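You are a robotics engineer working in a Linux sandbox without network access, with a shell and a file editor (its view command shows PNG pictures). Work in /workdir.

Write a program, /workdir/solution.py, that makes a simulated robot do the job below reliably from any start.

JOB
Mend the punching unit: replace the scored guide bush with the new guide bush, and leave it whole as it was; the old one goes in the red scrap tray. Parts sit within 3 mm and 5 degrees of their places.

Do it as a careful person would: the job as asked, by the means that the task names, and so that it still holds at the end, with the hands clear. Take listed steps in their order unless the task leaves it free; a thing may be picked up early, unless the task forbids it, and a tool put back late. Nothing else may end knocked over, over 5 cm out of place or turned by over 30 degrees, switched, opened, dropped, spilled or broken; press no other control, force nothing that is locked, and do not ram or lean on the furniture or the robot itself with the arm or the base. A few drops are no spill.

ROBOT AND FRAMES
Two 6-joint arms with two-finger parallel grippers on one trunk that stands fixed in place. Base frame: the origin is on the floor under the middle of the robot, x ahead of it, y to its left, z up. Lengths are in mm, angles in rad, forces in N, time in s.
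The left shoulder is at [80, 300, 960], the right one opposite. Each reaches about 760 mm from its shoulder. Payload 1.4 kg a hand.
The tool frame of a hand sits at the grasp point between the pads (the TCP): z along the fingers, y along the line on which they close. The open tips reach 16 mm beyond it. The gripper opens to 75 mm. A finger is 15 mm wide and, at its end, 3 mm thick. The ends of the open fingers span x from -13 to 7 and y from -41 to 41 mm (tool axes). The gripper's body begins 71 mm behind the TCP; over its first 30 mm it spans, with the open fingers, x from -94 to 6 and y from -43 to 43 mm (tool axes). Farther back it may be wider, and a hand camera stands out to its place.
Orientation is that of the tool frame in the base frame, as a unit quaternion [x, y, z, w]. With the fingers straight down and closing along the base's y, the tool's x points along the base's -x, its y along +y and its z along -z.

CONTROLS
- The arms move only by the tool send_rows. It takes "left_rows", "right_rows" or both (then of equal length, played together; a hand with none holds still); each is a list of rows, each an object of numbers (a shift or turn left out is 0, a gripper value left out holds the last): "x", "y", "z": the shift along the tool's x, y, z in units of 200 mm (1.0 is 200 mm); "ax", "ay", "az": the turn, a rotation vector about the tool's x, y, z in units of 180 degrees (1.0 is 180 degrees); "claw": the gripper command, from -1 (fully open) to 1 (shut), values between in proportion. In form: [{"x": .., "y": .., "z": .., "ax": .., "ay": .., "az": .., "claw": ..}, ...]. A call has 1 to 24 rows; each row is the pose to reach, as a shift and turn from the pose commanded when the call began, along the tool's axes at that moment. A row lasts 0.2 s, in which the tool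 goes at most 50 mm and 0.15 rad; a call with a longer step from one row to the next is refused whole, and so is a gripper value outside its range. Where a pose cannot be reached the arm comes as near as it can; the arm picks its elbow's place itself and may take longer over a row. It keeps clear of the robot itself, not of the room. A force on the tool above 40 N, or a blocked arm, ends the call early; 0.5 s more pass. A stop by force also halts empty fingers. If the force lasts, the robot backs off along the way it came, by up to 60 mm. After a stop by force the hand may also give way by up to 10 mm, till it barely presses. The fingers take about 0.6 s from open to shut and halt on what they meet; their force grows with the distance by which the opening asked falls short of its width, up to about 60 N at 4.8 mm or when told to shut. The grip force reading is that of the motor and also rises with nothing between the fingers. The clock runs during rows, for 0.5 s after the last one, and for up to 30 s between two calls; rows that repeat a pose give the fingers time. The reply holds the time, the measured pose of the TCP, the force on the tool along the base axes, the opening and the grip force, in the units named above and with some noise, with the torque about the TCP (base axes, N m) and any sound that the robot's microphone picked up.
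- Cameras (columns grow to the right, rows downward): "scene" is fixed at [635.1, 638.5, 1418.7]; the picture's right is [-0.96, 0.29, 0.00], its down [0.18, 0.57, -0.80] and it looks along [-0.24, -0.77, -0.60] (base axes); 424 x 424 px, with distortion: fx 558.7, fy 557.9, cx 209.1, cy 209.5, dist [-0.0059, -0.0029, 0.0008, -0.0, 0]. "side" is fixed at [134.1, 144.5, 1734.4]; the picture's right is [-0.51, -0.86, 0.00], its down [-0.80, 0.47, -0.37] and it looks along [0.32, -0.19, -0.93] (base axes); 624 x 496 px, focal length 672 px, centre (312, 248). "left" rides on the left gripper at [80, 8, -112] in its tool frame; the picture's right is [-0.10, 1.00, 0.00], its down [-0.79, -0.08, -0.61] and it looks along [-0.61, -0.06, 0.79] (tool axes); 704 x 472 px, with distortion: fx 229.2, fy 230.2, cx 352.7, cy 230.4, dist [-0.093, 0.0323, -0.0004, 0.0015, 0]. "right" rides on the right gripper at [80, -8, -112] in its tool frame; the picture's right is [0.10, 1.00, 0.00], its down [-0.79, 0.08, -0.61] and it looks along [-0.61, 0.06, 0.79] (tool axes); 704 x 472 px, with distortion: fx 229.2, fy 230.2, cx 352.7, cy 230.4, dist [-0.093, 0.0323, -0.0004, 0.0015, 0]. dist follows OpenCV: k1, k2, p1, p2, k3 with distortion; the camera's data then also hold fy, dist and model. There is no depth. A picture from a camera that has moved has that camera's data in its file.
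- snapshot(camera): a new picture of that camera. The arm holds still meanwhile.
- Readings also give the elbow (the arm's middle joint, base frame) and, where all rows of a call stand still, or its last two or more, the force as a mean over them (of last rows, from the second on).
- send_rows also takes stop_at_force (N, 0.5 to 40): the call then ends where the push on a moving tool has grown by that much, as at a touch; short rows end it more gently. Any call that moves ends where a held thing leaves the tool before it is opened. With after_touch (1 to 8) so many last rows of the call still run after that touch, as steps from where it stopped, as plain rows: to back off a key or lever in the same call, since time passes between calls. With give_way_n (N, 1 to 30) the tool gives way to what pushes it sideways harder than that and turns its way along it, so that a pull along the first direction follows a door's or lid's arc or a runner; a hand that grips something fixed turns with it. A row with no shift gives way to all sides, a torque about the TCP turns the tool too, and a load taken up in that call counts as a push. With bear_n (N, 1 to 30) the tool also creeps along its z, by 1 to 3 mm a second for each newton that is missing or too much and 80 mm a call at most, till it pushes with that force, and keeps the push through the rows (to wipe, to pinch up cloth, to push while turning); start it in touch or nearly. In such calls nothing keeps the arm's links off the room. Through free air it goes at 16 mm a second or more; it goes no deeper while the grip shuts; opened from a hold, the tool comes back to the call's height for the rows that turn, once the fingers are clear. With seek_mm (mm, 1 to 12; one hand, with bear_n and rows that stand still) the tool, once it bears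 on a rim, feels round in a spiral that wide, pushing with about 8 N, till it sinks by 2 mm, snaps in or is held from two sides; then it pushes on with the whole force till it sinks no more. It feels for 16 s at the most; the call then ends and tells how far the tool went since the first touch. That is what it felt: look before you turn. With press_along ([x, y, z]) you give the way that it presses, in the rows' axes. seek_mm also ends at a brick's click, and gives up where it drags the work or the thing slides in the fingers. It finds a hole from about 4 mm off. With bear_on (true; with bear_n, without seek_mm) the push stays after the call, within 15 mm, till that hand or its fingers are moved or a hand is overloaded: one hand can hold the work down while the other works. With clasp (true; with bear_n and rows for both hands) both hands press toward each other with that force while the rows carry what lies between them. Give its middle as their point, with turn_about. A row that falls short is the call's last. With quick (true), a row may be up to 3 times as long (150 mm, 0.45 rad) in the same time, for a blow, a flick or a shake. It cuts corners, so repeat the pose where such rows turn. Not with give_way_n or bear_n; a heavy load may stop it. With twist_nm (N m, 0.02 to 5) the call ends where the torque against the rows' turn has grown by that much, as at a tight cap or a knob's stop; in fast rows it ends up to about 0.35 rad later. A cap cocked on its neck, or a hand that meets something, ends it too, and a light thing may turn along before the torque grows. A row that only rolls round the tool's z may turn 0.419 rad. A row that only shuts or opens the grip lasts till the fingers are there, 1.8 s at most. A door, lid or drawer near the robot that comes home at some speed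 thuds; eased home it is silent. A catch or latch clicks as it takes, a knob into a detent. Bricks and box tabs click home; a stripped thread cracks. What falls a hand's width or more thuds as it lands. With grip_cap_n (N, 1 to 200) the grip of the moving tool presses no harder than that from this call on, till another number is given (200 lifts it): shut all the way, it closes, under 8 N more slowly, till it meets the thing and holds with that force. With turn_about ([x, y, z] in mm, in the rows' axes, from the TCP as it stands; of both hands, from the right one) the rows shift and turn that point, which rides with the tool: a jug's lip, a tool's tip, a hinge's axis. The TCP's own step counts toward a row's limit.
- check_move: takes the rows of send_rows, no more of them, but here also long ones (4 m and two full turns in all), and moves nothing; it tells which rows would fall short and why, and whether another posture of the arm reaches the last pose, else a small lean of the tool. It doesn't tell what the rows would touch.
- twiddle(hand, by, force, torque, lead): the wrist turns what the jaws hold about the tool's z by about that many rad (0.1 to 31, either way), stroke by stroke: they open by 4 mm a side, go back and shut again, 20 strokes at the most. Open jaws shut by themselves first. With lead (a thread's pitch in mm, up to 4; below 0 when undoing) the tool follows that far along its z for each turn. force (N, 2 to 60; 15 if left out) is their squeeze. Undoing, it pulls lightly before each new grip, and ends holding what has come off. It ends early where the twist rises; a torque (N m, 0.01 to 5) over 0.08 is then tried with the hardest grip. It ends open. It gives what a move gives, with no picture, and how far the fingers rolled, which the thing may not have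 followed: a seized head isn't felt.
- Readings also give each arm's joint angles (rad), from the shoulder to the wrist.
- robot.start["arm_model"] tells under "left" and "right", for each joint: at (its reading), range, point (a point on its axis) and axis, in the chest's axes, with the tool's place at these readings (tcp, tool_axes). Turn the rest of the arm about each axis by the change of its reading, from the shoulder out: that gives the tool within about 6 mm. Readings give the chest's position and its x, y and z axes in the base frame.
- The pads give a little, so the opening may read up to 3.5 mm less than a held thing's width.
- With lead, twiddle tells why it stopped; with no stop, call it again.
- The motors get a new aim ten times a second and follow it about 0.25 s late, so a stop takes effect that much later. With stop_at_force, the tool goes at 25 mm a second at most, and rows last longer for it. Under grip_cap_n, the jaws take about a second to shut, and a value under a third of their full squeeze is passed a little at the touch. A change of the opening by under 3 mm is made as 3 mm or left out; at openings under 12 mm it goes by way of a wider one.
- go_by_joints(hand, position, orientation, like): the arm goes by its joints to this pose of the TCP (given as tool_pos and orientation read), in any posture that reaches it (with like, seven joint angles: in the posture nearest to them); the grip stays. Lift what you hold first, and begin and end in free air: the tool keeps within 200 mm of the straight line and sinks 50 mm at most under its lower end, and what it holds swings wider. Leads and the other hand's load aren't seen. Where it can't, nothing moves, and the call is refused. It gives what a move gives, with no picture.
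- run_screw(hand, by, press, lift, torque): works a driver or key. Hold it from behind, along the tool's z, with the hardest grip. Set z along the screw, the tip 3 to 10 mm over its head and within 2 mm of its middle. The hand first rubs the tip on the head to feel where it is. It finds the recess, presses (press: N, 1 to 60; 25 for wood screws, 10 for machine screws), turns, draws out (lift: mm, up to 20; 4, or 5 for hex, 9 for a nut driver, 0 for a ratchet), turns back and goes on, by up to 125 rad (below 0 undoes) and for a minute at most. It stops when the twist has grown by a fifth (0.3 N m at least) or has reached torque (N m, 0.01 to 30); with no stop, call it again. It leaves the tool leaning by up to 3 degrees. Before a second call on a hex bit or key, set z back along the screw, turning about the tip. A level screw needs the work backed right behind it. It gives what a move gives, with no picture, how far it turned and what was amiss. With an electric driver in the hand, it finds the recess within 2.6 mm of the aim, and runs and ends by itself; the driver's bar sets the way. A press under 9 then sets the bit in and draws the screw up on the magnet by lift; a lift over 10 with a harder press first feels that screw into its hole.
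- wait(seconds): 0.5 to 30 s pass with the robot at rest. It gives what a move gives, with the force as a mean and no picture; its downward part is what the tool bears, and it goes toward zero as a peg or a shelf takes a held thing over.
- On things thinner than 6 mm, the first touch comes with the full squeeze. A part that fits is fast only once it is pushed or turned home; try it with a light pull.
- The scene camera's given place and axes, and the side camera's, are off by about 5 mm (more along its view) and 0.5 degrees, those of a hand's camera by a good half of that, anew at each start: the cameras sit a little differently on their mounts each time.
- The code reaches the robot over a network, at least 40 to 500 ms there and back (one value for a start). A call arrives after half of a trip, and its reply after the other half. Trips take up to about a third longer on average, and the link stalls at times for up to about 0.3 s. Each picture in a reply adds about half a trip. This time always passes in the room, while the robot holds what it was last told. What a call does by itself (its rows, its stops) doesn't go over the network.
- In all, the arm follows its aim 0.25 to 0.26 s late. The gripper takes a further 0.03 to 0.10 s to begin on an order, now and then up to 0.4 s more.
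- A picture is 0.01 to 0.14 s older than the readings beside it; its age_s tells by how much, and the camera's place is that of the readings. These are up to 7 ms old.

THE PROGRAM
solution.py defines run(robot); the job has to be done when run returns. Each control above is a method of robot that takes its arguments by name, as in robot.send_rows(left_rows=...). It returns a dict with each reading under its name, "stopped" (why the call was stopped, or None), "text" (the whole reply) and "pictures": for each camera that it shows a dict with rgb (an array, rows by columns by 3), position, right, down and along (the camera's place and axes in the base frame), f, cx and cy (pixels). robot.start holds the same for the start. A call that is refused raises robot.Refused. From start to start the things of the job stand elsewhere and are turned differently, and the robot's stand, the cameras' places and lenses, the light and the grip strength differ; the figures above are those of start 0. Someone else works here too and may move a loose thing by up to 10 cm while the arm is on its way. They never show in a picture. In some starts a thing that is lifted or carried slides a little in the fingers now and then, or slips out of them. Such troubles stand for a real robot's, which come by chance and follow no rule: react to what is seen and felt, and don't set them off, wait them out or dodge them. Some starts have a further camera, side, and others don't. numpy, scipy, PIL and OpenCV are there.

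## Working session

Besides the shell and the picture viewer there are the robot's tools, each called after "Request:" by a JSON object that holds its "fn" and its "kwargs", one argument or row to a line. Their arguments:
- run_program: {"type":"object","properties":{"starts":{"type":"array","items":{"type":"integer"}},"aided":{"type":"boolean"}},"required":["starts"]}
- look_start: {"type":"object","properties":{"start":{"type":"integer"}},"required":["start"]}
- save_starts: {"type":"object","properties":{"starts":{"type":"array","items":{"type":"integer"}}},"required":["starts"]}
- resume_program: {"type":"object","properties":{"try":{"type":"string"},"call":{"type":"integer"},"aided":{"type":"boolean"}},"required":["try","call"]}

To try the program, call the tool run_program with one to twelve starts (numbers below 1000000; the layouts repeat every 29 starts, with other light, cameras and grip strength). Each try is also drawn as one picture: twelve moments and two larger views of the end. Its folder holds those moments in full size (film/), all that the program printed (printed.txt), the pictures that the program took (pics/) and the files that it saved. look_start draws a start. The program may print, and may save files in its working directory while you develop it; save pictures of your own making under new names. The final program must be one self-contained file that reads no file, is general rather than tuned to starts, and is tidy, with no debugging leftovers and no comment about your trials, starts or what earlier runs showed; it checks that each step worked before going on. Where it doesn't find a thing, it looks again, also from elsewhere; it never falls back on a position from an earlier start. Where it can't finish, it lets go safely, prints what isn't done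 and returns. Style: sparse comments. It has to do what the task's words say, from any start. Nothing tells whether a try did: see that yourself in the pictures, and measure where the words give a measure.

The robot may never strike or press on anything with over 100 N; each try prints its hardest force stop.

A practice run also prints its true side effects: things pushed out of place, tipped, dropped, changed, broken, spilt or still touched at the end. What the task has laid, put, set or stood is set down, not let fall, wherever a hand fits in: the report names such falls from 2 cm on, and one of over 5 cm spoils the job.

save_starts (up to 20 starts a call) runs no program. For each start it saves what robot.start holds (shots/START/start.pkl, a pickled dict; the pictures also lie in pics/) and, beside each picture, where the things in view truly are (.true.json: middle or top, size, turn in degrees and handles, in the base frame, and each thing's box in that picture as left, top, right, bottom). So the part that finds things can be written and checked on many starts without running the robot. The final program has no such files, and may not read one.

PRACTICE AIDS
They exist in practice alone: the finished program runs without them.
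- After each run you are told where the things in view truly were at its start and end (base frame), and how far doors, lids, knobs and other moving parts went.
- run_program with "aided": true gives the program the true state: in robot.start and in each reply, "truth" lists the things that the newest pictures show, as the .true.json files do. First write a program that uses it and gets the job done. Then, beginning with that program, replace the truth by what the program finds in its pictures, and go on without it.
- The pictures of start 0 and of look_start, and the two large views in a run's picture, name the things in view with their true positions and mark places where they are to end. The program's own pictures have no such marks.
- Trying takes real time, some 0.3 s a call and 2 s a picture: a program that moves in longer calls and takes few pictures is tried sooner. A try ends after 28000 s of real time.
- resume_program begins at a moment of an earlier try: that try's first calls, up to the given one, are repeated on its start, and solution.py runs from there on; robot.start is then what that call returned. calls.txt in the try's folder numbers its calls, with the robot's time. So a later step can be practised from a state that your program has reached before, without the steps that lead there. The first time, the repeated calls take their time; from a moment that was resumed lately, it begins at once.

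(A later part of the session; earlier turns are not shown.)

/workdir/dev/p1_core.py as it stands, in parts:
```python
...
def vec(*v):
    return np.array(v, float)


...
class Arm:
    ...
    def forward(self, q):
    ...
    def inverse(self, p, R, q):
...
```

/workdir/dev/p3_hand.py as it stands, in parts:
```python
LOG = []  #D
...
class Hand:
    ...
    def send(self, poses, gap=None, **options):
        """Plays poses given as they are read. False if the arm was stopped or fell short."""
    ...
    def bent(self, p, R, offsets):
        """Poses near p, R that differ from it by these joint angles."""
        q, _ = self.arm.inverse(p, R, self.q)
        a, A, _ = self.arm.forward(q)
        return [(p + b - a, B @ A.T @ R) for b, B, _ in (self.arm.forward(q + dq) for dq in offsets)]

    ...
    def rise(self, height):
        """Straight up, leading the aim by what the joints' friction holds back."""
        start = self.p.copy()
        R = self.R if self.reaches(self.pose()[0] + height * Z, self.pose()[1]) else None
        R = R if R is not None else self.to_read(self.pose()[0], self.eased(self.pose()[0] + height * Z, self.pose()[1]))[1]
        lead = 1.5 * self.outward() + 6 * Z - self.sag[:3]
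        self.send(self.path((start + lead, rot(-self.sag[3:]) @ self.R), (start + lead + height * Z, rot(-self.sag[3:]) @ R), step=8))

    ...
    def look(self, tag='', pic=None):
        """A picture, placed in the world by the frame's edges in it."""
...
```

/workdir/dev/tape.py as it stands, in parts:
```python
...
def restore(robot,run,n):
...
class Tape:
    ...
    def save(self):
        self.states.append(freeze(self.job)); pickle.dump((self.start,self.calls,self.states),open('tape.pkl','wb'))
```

```bash
cd /workdir && cat dev/p3_hand.py
```

```text
LOG = []  #D


def hand_points(gap):
    """Points on the outside of fingers, gripper and camera, in the tool frame."""
    rings = ((16, -4, 3), (6, -13, 5), (-4, -20, 6), (-14, -27, 8), (-25, -34, 13), (-37, -48, 18), (-48, -62, 22), (-60, -78, 22))
    points = [(x, s * (gap / 2 + u), z) for z, front, wide in rings for s in (-1, 1)
              for x, u in ((7, 0), (7, wide), (front, 0), (front, wide / 2), (front / 2, wide))]
    points += [(x, y, z) for x in (7, -25, -60, -94) for y in (-45, -20, 0, 20, 45) for z in (-71, -101)]
    points += [(x, y, z) for x, z in ((35, -100), (62, -95), (85, -88), (103, -103), (105, -125)) for y in (-28, -10, 10, 28)]
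    return np.array(points, float)


def behind_hand(eye, P, gap):
    hidden = behind_box(eye, P, vec(-94, -60, -101), vec(10, 60, -58))
    for s in (-1, 1):
        for front, wide, back, tip in ((-8, 6, -14, 16), (-20, 9, -14, 4), (-36, 15, -30, -10), (-62, 22, -60, -24)):
            y = sorted((s * (gap / 2 - 1), s * (gap / 2 + wide)))
            hidden |= behind_box(eye, P, vec(front, y[0], back), vec(8, y[1], tip))
    return hidden


class Hand:
    """One arm. Its readings are tied to the world by an error (shift, turn) and the unit's place (yaw, origin)."""

    def __init__(self, robot, side, things):
        self.robot, self.side, self.things = robot, side, things
        self.arm = Arm(robot.start["arm_model"][side], vec(*robot.start["chest position"]))
        self.shoulder = self.arm.points[0]
        self.take(robot.start)
        self.aim_p, self.aim_R, self.sag = self.p, self.R, np.zeros(6)
        self.state = np.zeros(10)
        self.doubt = np.diag(np.r_[[8.0] * 3, rad([3, 3, 3, 5]), 35, 35, 8] ** 2)
        self.last_look, self.held = self.p, None
        pic = Picture(robot.start["pictures"][side])
        self.cam_R, self.cam_t = self.R.T @ pic.R, self.R.T @ (pic.t - self.p)
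        self.mount, self.mount_looks = Fit(I3, np.zeros(3), np.zeros(6), spread(3.5, 0.3), 0, 0), 0
        self.calibrate(pic)

    def calibrate(self, pic):
        """Finds how the camera sits on its mount from the open fingers in its picture."""
        pic.R, pic.t = self.cam_R, self.cam_t
        edges, start, reaches = finger_outline(74.85), None, (2, 2)
        if not self.mount_looks:
            light = cv2.GaussianBlur(np.log(pic.img.mean(2) + 10), (0, 0), 1)
            _, _, n = normals(pic, edges, I3, np.zeros(3))
            shifts = np.mgrid[-10:11:2, -10:11, -9:10:3].reshape(3, -1).T
            uv = pic.project(edges[:, :3] + shifts[:, None])
            best = (sample(light, uv - 2 * n) - sample(light, uv + 2 * n)).mean(1).argmax()
            start, reaches = np.r_[shifts[best], 0.0, 0.0, 0.0], (4, 2, 2)
        fit = fit_pose(pic, lambda eye: edges, self.mount.R, self.mount.p, self.mount.cov, None, None, reaches, start)
        if fit.share > 0.7:
            self.mount, self.mount_looks = fit, self.mount_looks + 1
        LOG.append(('mount', self.side, fit.p, rotvec(fit.R), fit.share))  #D

    def take(self, reply):
        self.reply = reply  #D
        self.p = vec(*reply[self.side + "_tool_pos"])
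        self.R = Rotation.from_quat(reply[self.side + "_orientation"]).as_matrix()
        self.q = vec(*reply[self.side + "_joint angles"])[self.arm.keep]
        self.force = vec(*reply[self.side + "_ft_force"])
        self.gap = reply[self.side + "_finger_gap"]

    def swing(self, p):
        return turn(np.arctan2(p[1] - self.shoulder[1], p[0] - self.shoulder[0]))

    def to_world(self, p, R, state=None):
        e = self.state if state is None else state
        A, W = self.swing(p), turn(-e[6])
        return W @ (p + A @ e[:3] - e[7:]), W @ rot(A @ e[3:6]) @ R

    def to_read(self, p, R):
        e = self.state
        true = turn(e[6]) @ p + e[7:]
        A = self.swing(true - self.swing(true) @ e[:3])
        return true - A @ e[:3], rot(-A @ e[3:6]) @ turn(e[6]) @ R

    def pose(self):
        return self.to_world(self.p, self.R)

    def heading(self, p):
        d = p - turn(-self.state[6]) @ (self.shoulder - self.state[7:])
        return np.arctan2(d[1], d[0])

    def reaches(self, p, R):
        q, miss = self.arm.inverse(*self.to_read(p, R), self.q)
        return miss < 1 and q[2] > 0.8 and min((q - self.arm.limits[:, 0]).min(), (self.arm.limits[:, 1] - q).min()) > 0.07

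    def eased(self, p, R):
        """The orientation nearest to R, leaning along the arm, in which p can be reached."""
        across = turn(self.heading(p)) @ -Y
        for a in sorted(range(-21, 43, 3), key=abs):
            if self.reaches(p, rot(across * rad(a)) @ R):
                return rot(across * rad(a)) @ R
        raise Trouble("a place is out of the arm's reach")

    def send(self, poses, gap=None, **options):
        """Plays poses given as they are read. False if the arm was stopped or fell short."""
        for i in range(0, len(poses), 24):
            rows = []
            for p, R in poses[i:i + 24]:
                shift, twist = self.aim_R.T @ (p - self.aim_p) / 200, rotvec(self.aim_R.T @ R) / np.pi
                rows.append(dict(zip(("x", "y", "z", "ax", "ay", "az"), map(float, np.r_[shift, twist]))))
                if gap is not None:
                    rows[-1]["claw"] = float(1 - gap / 37.5)
            reply = self.robot.send_rows(**{self.side + "_rows": rows}, **options)
            self.take(reply)
            self.aim_p, self.aim_R = p, R
            LOG.append(('send', self.side, reply, p, R, self.pose(), options, len(rows)))  #D
            if reply["stopped"] or "out of reach" in reply["text"]:
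                self.aim_p, self.aim_R = self.p, self.R
                return False
        return True

    def path(self, *poses, step=25.0):
        out = [(self.aim_p, self.aim_R)]
        for p, R in poses:
            p0, R0 = out[-1]
            twist = rotvec(R @ R0.T)
            n = int(max(1, np.ceil(norm(p - p0) / step), np.ceil(norm(twist) / 0.1)))
            out += [(p0 + (p - p0) * k / n, rot(twist * k / n) @ R0) for k in range(1, n + 1)]
        return out[1:]

    def aim_for(self, p, R):
        p, R = self.to_read(p, R)
        return p - self.sag[:3], rot(-self.sag[3:]) @ R

    def jaws(self, gap, **options):
        return self.send([(self.aim_p, self.aim_R)] * 3, gap, **options)

    def bent(self, p, R, offsets):
        """Poses near p, R that differ from it by these joint angles."""
        q, _ = self.arm.inverse(p, R, self.q)
        a, A, _ = self.arm.forward(q)
        return [(p + b - a, B @ A.T @ R) for b, B, _ in (self.arm.forward(q + dq) for dq in offsets)]

    def shake(self, p, R, size=0.022, n=16):
        """A dying tremble about a pose, which works the joints out of their friction."""
        return self.bent(p, R, [(-1) ** i * size * (1 - i / n) * vec(1, 1, -1, -1, 1, 1) for i in range(n + 1)])

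    def floor(self, p, R, margin=18):
        """The lowest height of the TCP over p at which hand and load stay clear of everything."""
        P = hand_points(self.gap)
        if self.held:
            P = np.vstack([P, self.held.shape.rims[::8, :3] @ self.held.in_R.T + self.held.in_p])
        P = P @ R.T + p * (1, 1, 0)
        heights = [-P[:, 2].min()]
        for thing in self.things:
            if thing is not self.held and thing.p is not None:
                heights += list(thing.top() - P[thing.shape.aside(thing.own(P)) < margin, 2])
        return max(heights) + margin

    def travel(self, p, R, gap=None):
        """Goes over everything in the way to p, or to the lowest clear place above it."""
        p0, R0 = self.pose()
        twist = rotvec(R @ R0.T)
        n = int(max(norm((p - p0)[:2]) / 18, norm(twist) / 0.08)) + 1
        poses = [(p0 + (p - p0) * k / n, rot(twist * k / n) @ R0) for k in range(n + 1)]
        z = np.array([self.floor(*pose) for pose in poses])
        z = np.array([max(z[max(k - 2, 0):k + 3].max(), poses[k][0][2]) for k in range(n + 1)])
        z = np.minimum(np.maximum.accumulate(z), np.maximum.accumulate(z[::-1])[::-1])
        if z[0] > p0[2] + 6:
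            self.rise(z[0] - p0[2])
        places = [vec(*a[:2], h) for (a, _), h in zip(poses, z)] + [vec(*p[:2], max(p[2], self.floor(p, R)))]
        turns = [A for _, A in poses] + [R]
        for _ in range(2):
            if self.send(self.path(*[self.aim_for(a, self.eased(a, A)) for a, A in zip(places, turns)][1:]), gap):
                return
        raise Trouble("the arm was stopped on its way")

    def outward(self):
        return self.swing(self.p) @ X

    def rise(self, height):
        """Straight up, leading the aim by what the joints' friction holds back."""
        start = self.p.copy()
        R = self.R if self.reaches(self.pose()[0] + height * Z, self.pose()[1]) else None
        R = R if R is not None else self.to_read(self.pose()[0], self.eased(self.pose()[0] + height * Z, self.pose()[1]))[1]
        lead = 1.5 * self.outward() + 6 * Z - self.sag[:3]
        self.send(self.path((start + lead, rot(-self.sag[3:]) @ self.R), (start + lead + height * Z, rot(-self.sag[3:]) @ R), step=8))

    def sink(self, depth, press=0.0):
        """Straight down by depth, aiming at most press below that; gives what the hand stays short."""
        start, goal = self.aim_p - 1.6 * self.outward(), self.p[2] - depth
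        z = goal - self.sag[2] - 5
        for _ in range(4):
            self.send(self.path((vec(*start[:2], z), self.aim_R), step=3 if self.aim_p[2] - z < 30 else 6))
            short, lowest = self.p[2] - goal, goal - self.sag[2] - 10 - press
            if short < 1 or z <= lowest:
                break
            z = max(z - short - 0.5, lowest)
        return short

    def settle(self, p, R, within=0.6):
        """Trembles the hand into a pose, learning how far it hangs from its aim."""
        goal_p, goal_R = self.to_read(p, R)
        for gain in (1.0, 0.7, 0.5):
            aim = self.aim_for(p, R)
            self.send(self.path(aim, step=12) + self.shake(*aim))
            miss = np.r_[self.p - goal_p, rotvec(self.R @ goal_R.T)]
            self.sag = np.clip(self.sag + gain * miss, -vec(15, 15, 15, 0.05, 0.05, 0.05), vec(15, 15, 15, 0.05, 0.05, 0.05))
            if norm(miss[:2]) < within and abs(miss[2]) < 3 and norm(miss[3:]) < rad(0.8):
                return

    def hider(self, pic, but=None):
        def hidden(P):
            out = behind_hand(pic.eye, (P - pic.tcp) @ pic.axes, self.gap)
            for thing in self.things:
                if thing is not but and thing.p is not None:
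                    out |= thing.hides(pic.t, P)
            return out
        return hidden

    def place(self, pic, state):
        pic.tcp, pic.axes = self.to_world(*pic.read, state)
        pic.R, pic.t = pic.axes @ pic.tilt, pic.tcp + pic.axes @ pic.eye
        if self.held:
            self.held.R, self.held.p = pic.axes @ self.held.in_R, pic.tcp + pic.axes @ self.held.in_p
        return pic.tcp, pic.axes

    def snapshot(self):
        raw = self.robot.snapshot(camera=self.side)
        pic = Picture(raw["pictures"][self.side])
        pic.raw = raw  #D
        R = pic.R @ self.cam_R.T
        pic.read = pic.t - R @ self.cam_t, R
        if self.gap > 74 and self.mount_looks < 5:
            self.calibrate(pic)
        pic.tilt, pic.eye = self.mount.R.T @ self.cam_R, self.mount.R.T @ (self.cam_t - self.mount.p)
        self.place(pic, self.state)
        return pic

    def look(self, tag='', pic=None):
        """A picture, placed in the world by the frame's edges in it."""
        pic = pic or self.snapshot()
        moved, self.last_look = norm(pic.read[0] - self.last_look), pic.read[0]
        self.doubt += np.diag(np.r_[[1.2 + 0.02 * moved] * 3, rad([0.15 + 0.004 * moved] * 3), 0.001, 0.1, 0.1, 0] ** 2)
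        steps = np.diag([1e-2] * 3 + [1e-4] * 4 + [1e-2] * 3)
        near = [self.place(pic, self.state + h) for h in steps]
        tcp, axes = self.place(pic, self.state)
        H = -np.column_stack([np.r_[a - tcp, rotvec(A @ axes.T)] / h.sum() for (a, A), h in zip(near, steps)])
        cov, hidden = H @ self.doubt @ H.T, self.hider(pic, self.things[0])
        fit = fit_pose(pic, frame_outline, I3, np.zeros(3), cov, tcp, hidden, (7, 4, 2, 2))
        if fit.share < 0.78:
            for R, p in seek_frame(pic, hidden):
                start = np.r_[p - tcp + R @ tcp, rotvec(R)]
                other = fit_pose(pic, frame_outline, I3, np.zeros(3), cov, tcp, hidden, (8, 5, 3, 2, 2), start)
                fit = other if other.count > fit.count else fit
        pic.placed = fit.share > 0.62 and fit.count > 30
        if pic.placed:
            gain = self.doubt @ H.T @ np.linalg.inv(cov)
            true_p, true_R = tcp - fit.R.T @ fit.x[:3], fit.R.T @ axes
            for _ in range(3):
                a, A = self.place(pic, self.state)
                self.state = self.state - gain @ np.r_[true_p - a, rotvec(true_R @ A.T)]
            self.doubt = self.doubt - gain @ (cov - fit.cov) @ gain.T
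        self.place(pic, self.state)
        self.note(pic, tag, fit)  #D
        return pic

    def note(self, pic, tag, fit=None):  #D
        pic.log = dict(R=pic.R, t=pic.t, tcp=pic.tcp, axes=pic.axes, share=fit.share if fit else 0, count=fit.count if fit else 0, state=self.state.copy(), p=pic.read[0], Rr=pic.read[1], aim=self.aim_p.copy(), gap=self.gap, eye=pic.eye, tilt=pic.tilt, side=self.side, things={t.name: (t.R, t.p) for t in self.things}, held=self.held and self.held.name, notes=[])  #D
        LOG.append(('look', tag, pic.raw, self.reply, pic.log))  #D
```

```bash
cd /workdir && cat dev/p4_job.py
```

```text
SEAT, SPIGOT, REST = vec(0, 0, 44), vec(0, 0, 92), vec(0, 105, TOP)
BORE = vec(0, 0, 46)


def grip_pose(shape, base, heading, pitch):
    R = lean(heading, pitch)
    x = 1 + 4 * np.sin(pitch)
    return base + Z * (shape.level + (7 - x) * np.sin(pitch)) - R @ vec(x, 0, 16), R


class Job:
    def __init__(self, robot):
        self.frame, self.block, self.tray = Thing("frame", FRAME), Thing("tool block", BLOCK), Thing("scrap tray", TRAY)
        self.old, self.new = Thing("scored bush", OLD_BUSH), Thing("new bush", NEW_BUSH)
        self.spring, self.punch = Thing("spring", SPRING), Thing("punch", PUNCH)
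        self.things = [self.frame, self.block, self.tray, self.old, self.new, self.spring, self.punch]
        self.hands = [Hand(robot, side, self.things) for side in ("left", "right")]
        self.hand = None
        robot.job = self  #D

    def find_unit(self):
        for pitch, swing in ((25, 0), (40, 0), (25, 25), (25, -25), (10, 0)):
            sightings = []
            for hand in self.hands:
                way = np.sign(hand.shoulder[1]) * rad(swing)
                post = hand.shoulder * (1, 1, 0) + turn(way) @ vec(230, 0, 1050)
                hand.send(hand.path((vec(*hand.p[:2], max(hand.p[2], 1020)), hand.R), (post, lean(way, rad(pitch))), step=35), 75)
            for hand in self.hands:
                pic = hand.snapshot()
                hand.note(pic, 'lookout')  #D
                fit = find_unit(pic, hand.hider(pic))
                if fit:
                    middle = pic.on_level(pic.project(fit.p + fit.R @ (60 * Z)), BENCH + 60)[0]
                    sightings.append((fit.count * fit.share, np.arctan2(fit.R[1, 0], fit.R[0, 0]), *middle[:2], BENCH))
            if sightings:
                place = vec(*max(sightings)[1:])
                self.hand = min(self.hands, key=lambda hand: norm(hand.shoulder - place[1:]))
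                self.hand.state[6:] = place
                self.frame.p, self.old.p, self.spring.p, self.punch.p = np.zeros(3), SEAT, SPIGOT, BORE
                return
        raise Trouble("the punching unit was not found")

    def spot(self, thing, pic, reach=15, centre=None):
        fit = seek(pic, thing.shape, thing.p if centre is None else centre, reach, self.hand.hider(pic, thing))
        if fit:
            thing.R, thing.p = turn(np.arctan2(fit.R[1, 0], fit.R[0, 0])), vec(*fit.p[:2], thing.p[2] if centre is None else centre[2])
        return fit is not None

    def view(self, target):
        hand = self.hand
        heading = hand.heading(target)
        p = target * (1, 1, 0) + turn(heading) @ vec(-140, 0, 290)
        hand.travel(p, lean(heading, rad(15)))
        return hand.look('view')

    def find(self, *things):
        """Looks from one place after another until all these loose things are seen."""
        targets = [thing.p for thing in things if thing.p is not None]
        for thing in things:
            thing.p = None
        for target in targets + [vec(x, y, 0) for x, y in ((0, 0), (30, -150), (0, 150), (80, -30), (-80, -60), (0, -280), (0, 300))]:
            pic = self.view(target)
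            for thing in things:
                if thing.p is None and pic.placed:
                    self.spot(thing, pic, 320, vec(0, 120 if thing is self.tray else -40, 0))
            if all(thing.p is not None for thing in things):
                return
        raise Trouble("not found: " + ", ".join(thing.name for thing in things if thing.p is None))

    def opening(self, part):
        return 2 * part.shape.radius + 22

    def approach_ways(self, part, base, pitch, shape=None):
        """(cost, heading) for holding the part at base, the best first."""
        ways, points = [], hand_points(self.opening(part))
        for swing in (0, 15, -15, 30, -30, 45, -45, 60, -60):
            heading = self.hand.heading(base) + rad(swing)
            p, R = grip_pose(shape or part.shape, base, heading, pitch)
            P = points @ R.T + p
            room = min([15] + [thing.gap_to(P).min() for thing in self.things
                               if thing is not part and thing.p is not None and thing.top() > P[:, 2].min() + 1])
            ways.append((0.15 * abs(swing) + 0.3 * (15 - room) ** 2, heading))
        return sorted(ways)

    def best_way(self, part, base, lift, pitch, shape=None):
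        for cost, heading in self.approach_ways(part, base, pitch, shape)[:4]:
            p, R = grip_pose(shape or part.shape, base, heading, pitch)
            if self.hand.reaches(p, R) and self.hand.reaches(p + lift * Z, R):
                return cost, heading
        return 1000.0, self.hand.heading(base)

    def plan(self, part, lift, goals, liked):
        """The lean and heading for a grip that suits both where the part is and where it goes."""
        plans = []
        for pitch in rad(np.arange(10, 46, 4)):
            cost, heading = self.best_way(part, part.p, lift, pitch)
            cost += sum(self.best_way(part, base, height, pitch, shape)[0] for shape, base, height in goals)
            plans.append((cost + 0.4 * abs(np.degrees(pitch) - liked), pitch, heading))
        LOG.append(('plan', part.name, min(plans)))  #D
        return min(plans)[1:]

    def pick(self, part, lift, goals, liked):
        hand = self.hand
        for _ in range(4):
            pitch, heading = self.plan(part, lift, goals, liked)
            planned = part.p
            hand.travel(*grip_pose(part.shape, part.p, heading, pitch), self.opening(part))
            if not self.sees(part, hand.look('hover')):
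                self.find(part)
                continue
            if norm(part.p - planned) > 10:
                continue
            for _ in range(3):
                p, R = grip_pose(part.shape, part.p, heading, pitch)
                hand.settle(p + 11 * Z, R, 1.2)
                seen = self.sees(part, hand.look('align'))
                miss = grip_pose(part.shape, part.p, heading, pitch)[0] - hand.pose()[0]
                if not seen or norm(miss[:2]) < 1.8:
                    break
            if not seen:
                continue
            hand.sink(-miss[2])
            pic = hand.look('around')
            miss = grip_pose(part.shape, part.p, heading, pitch)[0] - pic.tcp
            if not self.sees(part, pic) or norm(miss[:2]) > 4:
                continue
            hand.jaws(0)
            if abs(hand.gap + 1 - 2 * part.shape.radius) < 2.5:
                self.take_hold(part, pitch)
                return
            hand.jaws(self.opening(part))
        raise Trouble(f"the {part.name} could not be gripped")

    def sees(self, part, pic):
        if part.p[2] > 0:
            return pic.placed and (self.spot(part, pic, 6) if norm(part.p[:2]) > 20 else True)
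        return self.spot(part, pic)

    def take_hold(self, part, pitch):
        hand = self.hand
        pic = hand.look('gripped')
        level = part.p + part.shape.level * Z
        part.p = part.p - pic.axes[:, 1] * ((level - pic.tcp) @ pic.axes[:, 1])
        if part.shape is PARKED:
            part.shape, part.p = PUNCH, part.p - 50 * Z
        part.in_R, part.in_p, part.pitch = pic.axes.T, pic.axes.T @ (part.p - pic.tcp), pitch
        hand.held, hand.sag[2] = part, hand.sag[2] - 3
        part.width = hand.gap

    def watch(self, tag=''):
        """A look that also checks how the held part sits in the fingers."""
        hand, part = self.hand, self.hand.held
        if hand.gap < part.width - 4:
            hand.look('lost')  #D
            raise Trouble(f"the {part.name} slipped out of the fingers")
        pic = hand.look(tag)
        pivot = pic.tcp + pic.axes @ vec(0, 0, 12)
        turned = np.kron(np.eye(2), pic.axes)
        fit = fit_pose(pic, part.shape.outline, part.R, part.p, turned @ spread((2, 0.5, 2), (0.5, 3, 0.5)) @ turned.T, pivot, hand.hider(pic, part))
        pic.log['notes'].append(('held', round(fit.share, 2), fit.count, (fit.p - part.p).round(1), np.degrees(fit.x[3:]).round(1)))  #D
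        return pic

    def carry_pose(self, base, heading):
        """The hand's pose in which the held part stands upright at base."""
        part = self.hand.held
        R = lean(heading, part.pitch)
        R = rot(np.cross(R @ part.in_R[:, 2], Z)) @ R
        return base - R @ part.in_p, R

    def bring(self, base, heading, holder=None, within=0.8):
        """Holds the part still over base, which is given from the holder's place if there is one."""
        hand = self.hand

        def goal():
            return base + holder.p if holder else base

        for _ in range(3):
            hand.travel(*self.carry_pose(goal(), heading))
            pic = self.watch('over')
            if not holder or self.spot(holder, pic):
                break
            self.find(holder)
        for _ in range(3):
            hand.settle(*self.carry_pose(goal(), heading), 0.75 * within)
            pic = self.watch('hold')
            if holder:
                self.spot(holder, pic, 4)
            if norm((hand.held.p - goal())[:2]) < within:
                return

    def release(self):
        hand, part = self.hand, self.hand.held
        hand.send(hand.path((hand.p - hand.sag[:3] - 2 * Z, hand.R), step=10))
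        hand.jaws(self.opening(part))
        hand.held, hand.sag[2] = None, hand.sag[2] + 3
        part.R = I3

    def twist(self, angle, shift, start):
        """Rolls the held part about its axis to angle, aiming shift above where the hand is."""
        hand, (p, R) = self.hand, start
        axis, centre = R @ hand.held.in_R[:, 2], p + R @ hand.held.in_p
        Q = rot(axis * angle)
        p = centre + Q @ (p - centre)
        goal = vec(*p[:2], hand.p[2] + shift), Q @ R
        hand.send(hand.path(goal, step=8))

    def park_punch(self):
        hand, punch = self.hand, self.punch
        self.pick(punch, 105, [(PUNCH, self.block.p - 50 * Z, 105)], 20)
        hand.rise(50)
        self.watch('lift')
        hand.rise(self.spring.top() + 12 - punch.p[2])
        self.watch('lift')
        heading = self.best_way(punch, self.block.p - 50 * Z, 105, punch.pitch)[1]
        self.bring(40 * Z, heading, self.block)
        hand.sink(punch.p[2] - 15)
        self.watch('in')
        hand.sink(punch.p[2] + 50, 3)
        self.watch('down')
        self.release()
        punch.shape, punch.p = PARKED, punch.p * (1, 1, 0)

    def park_spring(self):
        hand, spring = self.hand, self.spring
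        self.pick(spring, 30, [(SPRING, REST, 40)], 20)
        hand.rise(20)
        self.watch('lift')
        hand.travel(*self.carry_pose(REST, self.best_way(spring, REST, 40, spring.pitch)[1]))
        self.watch('over')
        hand.sink(spring.p[2] - TOP, 3)
        self.watch('down')
        self.release()
        spring.p = vec(*spring.p[:2], TOP)

    def scrap_old(self):
        hand, old = self.hand, self.old
        self.pick(old, 60, [], 15)
        start, pull = (hand.p, hand.R), 24
        for k in range(40):
            z = hand.p[2]
            self.twist(rad(20) * (-1) ** k, pull, start)
            if hand.p[2] - start[0][2] > 42:
                break
            pull = np.clip(pull + 2 * (2.5 - (hand.p[2] - z)), 14, 36)
            if k % 4 == 3:
                self.watch('pull')
        self.watch('pulled')
        inward = self.tray.R.T @ turn(hand.heading(self.tray.p)) @ -X
        spot = self.tray.R @ np.clip(60 * inward, (-26, -12, 0), (26, 12, 0)) + 4 * Z
        p, R = self.carry_pose(self.tray.p + spot, hand.heading(self.tray.p + spot))
        R = hand.eased(p + 45 * Z, R)
        hand.travel(self.tray.p + spot - R @ old.in_p, R)
        self.spot(self.tray, self.watch('over'))
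        hand.sink(old.p[2] - 4, 3)
        self.watch('down')
        self.release()
        old.p = vec(*old.p[:2], 4)

    def fit_new(self):
        hand, new = self.hand, self.new
        self.pick(new, 60, [(NEW_BUSH, SEAT, 60)], 15)
        hand.rise(30)
        self.watch('lift')
        self.bring(vec(0, 0, TOP + 10), self.best_way(new, SEAT, 60, new.pitch)[1])
        hand.sink(new.p[2] - TOP + 5)
        self.watch('touch')
        if new.p[2] > TOP - 3:
            hand.send([(hand.aim_p, hand.aim_R)] * 2, bear_n=8, seek_mm=4, press_along=list(map(float, hand.aim_R.T @ hand.R @ -new.in_R[:, 2])))
            hand.aim_p, hand.aim_R = hand.p, hand.R
            self.watch('sought')
        start, push = (hand.p, hand.R), 20
        for k in range(30):
            z = hand.p[2]
            self.twist(rad(15) * (-1) ** k, -push, start)
            push = np.clip(push + 3 * (3 - (z - hand.p[2])), 14, 50)
            if k % 3 == 2:
                self.watch('push')
                if new.p[2] < SEAT[2] + 1.5:
                    break
        self.release()
        new.p = SEAT

    def refit_spring(self):
        hand, spring = self.hand, self.spring
        self.pick(spring, 40, [(SPRING, SPIGOT, 30)], 20)
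        hand.rise(25)
        self.watch('lift')
        self.bring(SPIGOT + 17 * Z, self.best_way(spring, SPIGOT, 30, spring.pitch)[1])
        hand.sink(spring.p[2] - SPIGOT[2])
        self.watch('touch')
        if spring.p[2] > SPIGOT[2] + 3:
            hand.send([(hand.aim_p, hand.aim_R)] * 2, bear_n=4, seek_mm=4, press_along=list(map(float, hand.aim_R.T @ hand.R @ -spring.in_R[:, 2])))
            hand.aim_p, hand.aim_R = hand.p, hand.R
            self.watch('sought')
        self.release()
        spring.p = SPIGOT

    def refit_punch(self):
        hand, punch = self.hand, self.punch
        self.pick(punch, 105, [(PUNCH, BORE, 105)], 20)
        hand.rise(55)
        self.watch('lift')
        hand.rise(45 - punch.p[2])
        self.watch('lift')
        self.bring(vec(0, 0, 136), self.best_way(punch, BORE, 105, punch.pitch)[1])
        hand.sink(punch.p[2] - 108)
        self.watch('in')
        hand.sink(punch.p[2] - 90)
        self.watch('in')
        hand.sink(punch.p[2] - BORE[2], 3)
        self.watch('down')

    def work(self):
        self.find_unit()
        self.find(self.new, self.block, self.tray)
        self.park_punch()
        self.park_spring()
        self.scrap_old()
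        self.fit_new()
        self.refit_spring()
        self.refit_punch()


def run(robot):
    robot = Tape(robot)  #D
    try:
        Job(robot).work()
    except Trouble as trouble:
        print("Not done:", trouble)
    finally:  #D
        pickle.dump(LOG, open('log.pkl', 'wb')); robot.save()  #D
```

```bash
cd /workdir/dev && for f in lib.py show.py pics.py lag.py lay.py tape.py x1.py build.py kin.py; do echo "=== $f"; cat $f; done; ls ../runs ../runs/010_start0 ../runs/010_start0/film; nproc; free -g; python3 -c "import mujoco" ; pip list 2>/dev/null
```

```text
=== lib.py
import sys,pickle,time,glob
exec(''.join(open(f'/workdir/dev/{p}.py').read() for p in ('p1_core','p2_shapes','p3_hand')))
np.set_printoptions(precision=1,suppress=True,linewidth=200)
def load(run):
    return pickle.load(open(f'/workdir/runs/{run}/log.pkl','rb'))
def looks(run): return [l for l in load(run) if l[0]=='look']
def picture(l):
    d=l[4]; pic=Picture(l[2]['pictures'][d['side']]); pic.R,pic.t,pic.tcp,pic.axes,pic.eye=d['R'],d['t'],d['tcp'],d['axes'],d['eye']; pic.gap=d['gap']; return pic
def truth(l,known=None):
    T=dict(known or {}); T.update({t['name']:t for t in l[2].get('truth',[])}); return T
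def toW(T,name):
    fr=T['punching unit frame']; yaw=rad(fr['yaw']+90); O=vec(*fr['centre'])-turn(yaw)@vec(0,55.5,41)
    return turn(-yaw)@(vec(*T[name]['centre'])-O),rad(T[name]['yaw']-fr['yaw'])
def crop(pic,C,w,S=400,label='',marks=()):
    c=pic.project(C); k=S/w*((C-pic.t)@pic.R[:,2])/230
    M=np.array([[-k,0,S/2+k*c[0]],[0,-k,S/2+k*c[1]]])
    a=cv2.warpAffine(pic.img,M,(S,S),flags=cv2.INTER_CUBIC); a=(255*(a.clip(0,255)/max(1,np.percentile(a,99.7))).clip(0,1)**0.8).astype(np.uint8).copy()
    for P in marks:
        for u in pic.project(P)@M[:,:2].T+M[:,2]: cv2.circle(a,(int(u[0]),int(u[1])),1,(0,255,255),-1)
    cv2.putText(a,label,(4,16),0,.5,(0,255,255),1); return a
def sheet(ims,n=4):
    while len(ims)%n: ims.append(ims[0]*0)
    cv2.imwrite('/tmp/v.png',np.vstack([np.hstack(ims[i:i+n]) for i in range(0,len(ims),n)])[...,::-1])
=== show.py
exec(open('/workdir/dev/lib.py').read())
NAME={'punch':('spring collar',85),'spring':('stripper spring',17),'scored bush':('scored guide bush',27.5),'new bush':('guide bush',27.5)}
def f(v): return '('+' '.join(f'{x:.1f}' for x in np.ravel(v))+')'
def fmt(n): return ' '.join(f(x) if isinstance(x,np.ndarray) else str(x) for x in n)
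run=sys.argv[1]; a,b=(int(sys.argv[2]),int(sys.argv[3])) if len(sys.argv)>3 else (0,9999); sends='s' in sys.argv[4:]
k=-1; T={}; call=0
for l in load(run):
    if l[0]=='send':
        call+=1
        if sends and a<=k<b: r=l[2]; s=l[1]; print(f"      c{call} n{l[7]} t{r['clock']:.0f} tcp{f(l[5][0])} lag{f(vec(*r[s+'_tool_pos'])-l[3])} F{f(r[s+'_ft_force'])} Mz{r[s+'_moment'][2]} g{r[s+'_finger_gap']} {r['stopped'] or ''}", l[6] and list(l[6]) or '')
        elif l[2]['stopped'] or 'out of reach' in l[2]['text']:
            if a<=k<b: print('   STOP',call,l[2]['stopped'],[x for x in l[2]['text'].split('\n') if 'reach' in x])
    elif l[0]=='look':
        k+=1; call+=1; T=truth(l,T); d=l[4]
        if not a<=k<b: continue
        t=f"{k} c{call} {l[1]} {d['share']:.2f}/{d['count']} tcp{f(d['tcp'])} g{d['gap']:.1f}"
        if d['held']:
            R,p=d['things'][d['held']]; t+=f" part{f(p)} tilt{f(np.degrees(R[:2,2]))}"
            n,h=NAME[d['held']]
            if n in truth(l) and 'punching unit frame' in T: t+=f" err{f(p+R[:,2]*h-toW(T,n)[0])} T{T[n].get('tilt')}"
        print(t,'|'.join(fmt(n) for n in d['notes']))
    elif l[0] not in('mount',) and a<=k<b: print('  ',fmt(l[:2]),*[f(np.r_[x[0],np.degrees(x[1:])]) if l[0]=='plan' else x for x in l[2:]])
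=== pics.py
exec(open('/workdir/dev/lib.py').read())
L=looks(sys.argv[1]); w=float(sys.argv[3]); C=sys.argv[4] if len(sys.argv)>4 else 'tcp'; ims=[]
for i in map(int,sys.argv[2].split(',')):
    pic=picture(L[i]); c=pic.tcp+Z*float(C[3:] or 0) if C.startswith('tcp') else vec(*map(float,C.split(',')))
    ims.append(crop(pic,c,w,380,f'{i} {L[i][1]}'))
sheet(ims,min(4,len(ims)))
=== lag.py
exec(open('/workdir/dev/lib.py').read())
run=sys.argv[1]; a,b=int(sys.argv[2]),int(sys.argv[3])
st=pickle.load(open(f'/workdir/runs/{run}/tape.pkl','rb'))[0]
call=0; prev=None
def f(v): return ' '.join(f'{x:6.1f}' for x in np.ravel(v))
for l in load(run):
    if l[0] in('send','look'): call+=1
    if l[0]=='send':
        s=l[1]; A=Arm(st['arm_model'][s],vec(*st['chest position'])); r=l[2]
        q0=vec(*r[s+'_joint angles'])[A.keep]
        q=A.inverse(vec(*r[s+'_tool_pos']),Rotation.from_quat(r[s+'_orientation']).as_matrix(),q0)[0]; qa=A.inverse(l[3],l[4],q0)[0]
        if a<=call<b and prev is not None: print(f'c{call} n{l[7]:2d} g{r[s+"_finger_gap"]:.0f} daim',f((qa-prev[1])*1000),'| dq',f((q-prev[0])*1000),'| lag',f((q-qa)*1000))
        prev=q,qa
=== lay.py
import sys,pickle,json,os
exec(open('/workdir/dev/p1_core.py').read())
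np.set_printoptions(precision=0,suppress=True,linewidth=190)
def truth(s):
    T={}
    for c in ('scene','side','left','right'):
        f=f'/workdir/shots/{s}/pics/000_{c}.true.json'
        if os.path.exists(f):
            for t in json.load(open(f))['things']: T[t['name']]=t
    return T
if __name__=='__main__':
  for s in range(40):
    T=truth(s); st=pickle.load(open(f'/workdir/shots/{s}/start.pkl','rb'))
    fr=T['punching unit frame']; yaw=rad(fr['yaw']+90); O=vec(*fr['centre'])-turn(yaw)@vec(0,55.5,41)
    def W(n):
        if n not in T: return '-'
        t=T[n]; return f"{(turn(-yaw)@(vec(*t['centre'])-O))[:2]}y{t['yaw']-fr['yaw']:.0f}"
    print(s,O,fr['yaw'],'blk',W('tool block'),'new',W('guide bush'),'tray',W('scrap tray'),'L',vec(*st['left_tool_pos']),'R',vec(*st['right_tool_pos']),'side' in st['pictures'])
=== tape.py


SHAPES={k:v for k,v in globals().items() if isinstance(v,(Round,Box))}
def freeze(job):
    if job is None or job.hand is None: return None
    name={id(v):k for k,v in SHAPES.items()}
    def th(t): d=dict(t.__dict__); d['shape']=name[id(t.shape)]; return d
    def ha(h):
        d={k:v for k,v in h.__dict__.items() if k not in('robot','things','arm')}
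        d['held']=h.held and job.things.index(h.held); d['mount']=dict(h.mount.__dict__); return d
    return pickle.dumps(([th(t) for t in job.things],[ha(h) for h in job.hands],job.hands.index(job.hand)))
def restore(robot,run,n):
    start,calls,states=pickle.load(open(f'/workdir/runs/{run}/tape.pkl','rb'))
    robot.start=start; job=Job(robot); robot.job=job
    things,hands,k=pickle.loads(states[n])
    for t,d in zip(job.things,things): t.__dict__.update(d); t.shape=SHAPES[d['shape']]
    for h,d in zip(job.hands,hands):
        h.mount.__dict__.update(d.pop('mount')); h.__dict__.update(d); h.held=None if d['held'] is None else job.things[d['held']]
    job.hand=job.hands[k]
    return job
class Tape:
    def __init__(self,robot):
        self.robot,self.calls,self.states,self.job=robot,[],[],None
        self.start,self.Refused=robot.start,robot.Refused
    def __getattr__(self,name):
        def call(**kw):
            self.states.append(freeze(self.job))
            r=getattr(self.robot,name)(**kw)
            self.calls.append(name); return r
        return call
    def save(self):
        self.states.append(freeze(self.job)); pickle.dump((self.start,self.calls,self.states),open('tape.pkl','wb'))
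=== x1.py


def run(robot):
    robot=Tape(robot); job=restore(robot,'010_start0',34)
    try: go(job)
    finally: pickle.dump(LOG,open('log.pkl','wb')); robot.save()
def stir(hand,r0,r1,turns,n=8):
    k=np.arange(1,turns*n+1); a=2*np.pi*k/n; r=r0+(r1-r0)*k/len(k)
    r=np.r_[r,r1*.6,r1*.3,0]; a=np.r_[a,a[-1]+np.arange(1,4)*2*np.pi/n*2]
    hand.send(hand.bent(hand.aim_p,hand.aim_R,[vec(0,0,0,(x/312+.013*(x>0))*np.cos(b),(x/238+.003*(x>0))*np.sin(b),0) for x,b in zip(r,a)]))
def go(job):
    hand,punch=job.hand,job.punch
    h=job.best_way(punch,job.block.p-50*Z,105,punch.pitch)[1]
    for k,off in enumerate(((3,0),(-3,0),(0,3),(0,-3),(2,2),(-2,-2),(4.5,0),(-3,3))):
        if k: hand.rise(41-punch.p[2])
        goal=job.block.p+turn(h)@vec(off[0]-2.5,off[1],40)
        hand.settle(*job.carry_pose(goal,h),1.5); p,R=hand.pose(); tip=p+R@punch.in_p
        hand.sink(tip[2]-20); pic=job.watch('touch')
        T=lambda pic:[(t['centre'],t['tilt']) for t in pic.raw['truth'] if t['name']=='headed punch']
        txt=f"{(turn(-h)@(punch.p-job.block.p)).round(1)} {T(pic)}"
        stir(hand,8,18,5); pic=job.watch('stirred'); print(txt,'->',T(pic),punch.p[2].round())
=== build.py
import sys,re
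parts=['p1_core','p2_shapes','p3_hand','p4_job']
if sys.argv[1]!='final': parts=parts+['tape']+sys.argv[2:]
s=''.join(open(f'/workdir/dev/{p}.py').read() for p in parts)
if sys.argv[1]=='final':
    s=''.join(l for l in s.splitlines(True) if not l.rstrip().endswith('#D'))
    s=re.sub(r'\n{4,}','\n\n\n',s)
open('/workdir/solution.py','w').write(s); compile(s,'solution.py','exec'); print(len(s.splitlines()),'lines')
=== kin.py
import numpy as np
from scipy.spatial.transform import Rotation as Rot
J=[0,1,3,4,5,6]
def rod(v):
    a=np.linalg.norm(v)
    if a<1e-12: return np.eye(3)
    x,y,z=v/a; K=np.array([[0,-z,y],[z,0,-x],[-y,x,0]])
    return np.eye(3)+np.sin(a)*K+(1-np.cos(a))*K@K
def rlog(R): return Rot.from_matrix(R).as_rotvec()
class Kin:
    def __init__(s,m,chest=(0,0,960.)):
        s.q0=np.array(m['at'])[J]; s.lim=np.array(m['range'])[J]
        s.pt=np.array(m['point'])[J]+chest; s.ax=np.array(m['axis'])[J]; s.ax/=np.linalg.norm(s.ax,axis=1)[:,None]
        s.tcp=np.array(m['tcp'])+chest
        s.R0=Rot.from_matrix(np.array(m['tool_axes']).T).as_matrix()
    def fk(s,q,full=False):
        R=np.eye(3); t=np.zeros(3); P=[];A=[]
        for i in range(6):
            P.append(R@s.pt[i]+t); A.append(R@s.ax[i])
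            Ri=rod(s.ax[i]*(q[i]-s.q0[i]))
            t=t+R@(s.pt[i]-Ri@s.pt[i]); R=R@Ri
        p=R@s.tcp+t
        if not full: return p,R@s.R0
        P=np.array(P);A=np.array(A)
        return p,R@s.R0,np.vstack([np.cross(A,p-P).T,A.T]),P,A
    def ik(s,p,R,q=None):
        q=(s.q0 if q is None else q).copy()
        for it in range(60):
            p1,R1,Jc,_,_=s.fk(q,True)
            e=np.r_[p-p1,200*rlog(R@R1.T)]
            if np.linalg.norm(e)<1e-3: break
            Jc[3:]*=200
            dq=np.linalg.solve(Jc.T@Jc+4*np.eye(6),Jc.T@e)
            q=np.clip(q+dq*min(1,0.4/np.abs(dq).max()),s.lim[:,0],s.lim[:,1])
        return q,np.linalg.norm(e)
../runs:
003_start0
004_start0
005_start0
005_start1
005_start3
005_start7
006_start0
006_start7
007_start0
008_start0
009_start16
009_start17
009_start18
009_start2
009_start22
009_start25
009_start27
009_start28
009_start3
009_start4
009_start5
009_start9
010_start0
011_start0

../runs/010_start0:
calls.txt
film
film.png
log.pkl
pics
printed.txt
solution.py
tape.pkl

../runs/010_start0/film:
00_0s.png
01_33s.png
02_59s.png
03_86s.png
04_109s.png
05_139s.png
06_167s.png
07_212s.png
08_251s.png
09_298s.png
10_383s.png
11_450s.png
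2
               total        used        free      shared  buff/cache   available
Mem:               3           0           3           0           0           3
Swap:              0           0           0
```

View /workdir/start0/pics/000_scene.png

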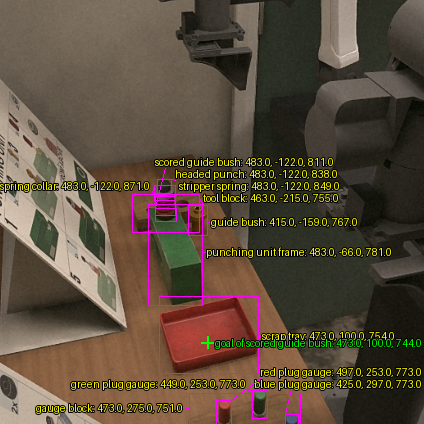

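```bash
cd /workdir
cat > dev/x2.py <<'E'


def run(robot):
    robot=Tape(robot); job=restore(robot,'010_start0',34)
    try: go(job)
    finally: pickle.dump(LOG,open('log.pkl','wb')); robot.save()
def go(job):
    hand=job.hand
    hand.rise(25)
    p,R=hand.aim_p,hand.aim_R
    q,_=hand.arm.inverse(p,R,hand.q)
    up=np.linalg.solve(hand.arm.forward(q)[2],np.r_[Z,0,0,0]); print(q.round(2),(up*1000).round(2))
    d=np.sign(up)*vec(0,1.5,1.5,1.5,0,0)*1e-3+vec(.7,0,0,0,.7,.7)*1e-3
    seq=list(range(0,-40,-1))+list(range(-40,0))+list(range(0,-36,-3))
    for i,k in enumerate(seq):
        hand.send(hand.bent(p,R,[d*k]))
        if i in(35,75): 
            import time; time.sleep(3); hand.send(hand.bent(p,R,[d*k]))
        if i%4==0 and i<80: hand.look('creep')
E
python3 dev/build.py dev x2
```

```text
1115 lines
```

Request:
{"fn": "resume_program", "kwargs": {
  "try": "010_start0",
  "call": 34,
  "aided": true
}}

```text
start 0: the program ran to its end; ended at 189 s after 115 calls; force stops 0; side effects: pu collar is still touched; picture: runs/012_start0/film.png
truly, at the start (base frame, mm): guide bush middle [415.0, -159.0, 767.0], turned -17.0 degrees; stripper spring middle [483.0, -122.0, 849.0], turned -90.0 degrees; spring collar middle [483.0, -122.0, 871.0], turned -90.0 degrees; headed punch middle [483.0, -122.0, 838.0], turned -90.0 degrees; scored guide bush middle [483.0, -122.0, 811.0], turned -90.0 degrees; red scrap tray top [473.0, 100.0, 744.0], turned -90.0 degrees; blue plug gauge middle [425.0, 297.0, 773.0], turned -90.0 degrees; green plug gauge middle [449.0, 253.0, 773.0], turned -90.0 degrees; white plug gauge middle [473.0, 297.0, 773.0], turned -90.0 degrees; tool block middle [463.0, -215.0, 755.0], turned -90.0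 degrees; red plug gauge middle [497.0, 253.0, 773.0], turned -90.0 degrees; gauge block middle [473.0, 275.0, 751.0], turned -90.0 degrees; yellow plug gauge middle [521.0, 297.0, 773.0], turned -90.0 degrees; punching unit frame middle [483.0, -66.0, 781.0], turned -90.0 degrees; stamped bracket middle [417.0, 470.0, 751.0], turned -90.0 degrees; scrap tray middle [473.0, 100.0, 754.0], turned -90.0 degrees
truly, at the end (base frame, mm): guide bush middle [415.0, -159.0, 767.0], turned -17.0 degrees; stripper spring middle [482.0, -122.0, 849.0], turned -90.0 degrees; spring collar middle [497.0, -220.0, 873.0], turned -99.0 degrees; headed punch middle [497.0, -220.0, 840.0], turned -101.0 degrees; scored guide bush middle [483.0, -122.0, 811.0], turned -90.0 degrees; red scrap tray top [473.0, 100.0, 744.0], turned -90.0 degrees; tool block middle [463.0, -215.0, 755.0], turned -90.0 degrees; punching unit frame middle [483.0, -67.0, 781.0], turned -90.0 degrees; leaflet middle [678.0, -166.0, 873.0], turned -92.0 degrees; blue plug gauge middle [425.0, 297.0, 773.0], turned -90.0 degrees; green plug gauge middle [449.0, 253.0, 773.0], turned -90.0 degrees; white plug gauge middle [473.0, 297.0, 773.0], turned -90.0 degrees; red plug gauge middle [497.0, 253.0, 773.0], turned -90.0 degrees; scrap tray middle [473.0, 100.0, 754.0], turned -90.0 degrees; gauge block middle [473.0, 275.0, 751.0], turned -90.0 degrees; yellow plug gauge middle [521.0, 297.0, 773.0], turned -90.0 degrees
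[ 0.19  0.55  1.37  0.88  1.56 -0.05] [ 0.   -0.45 -3.29  3.74  0.    0.  ]
```

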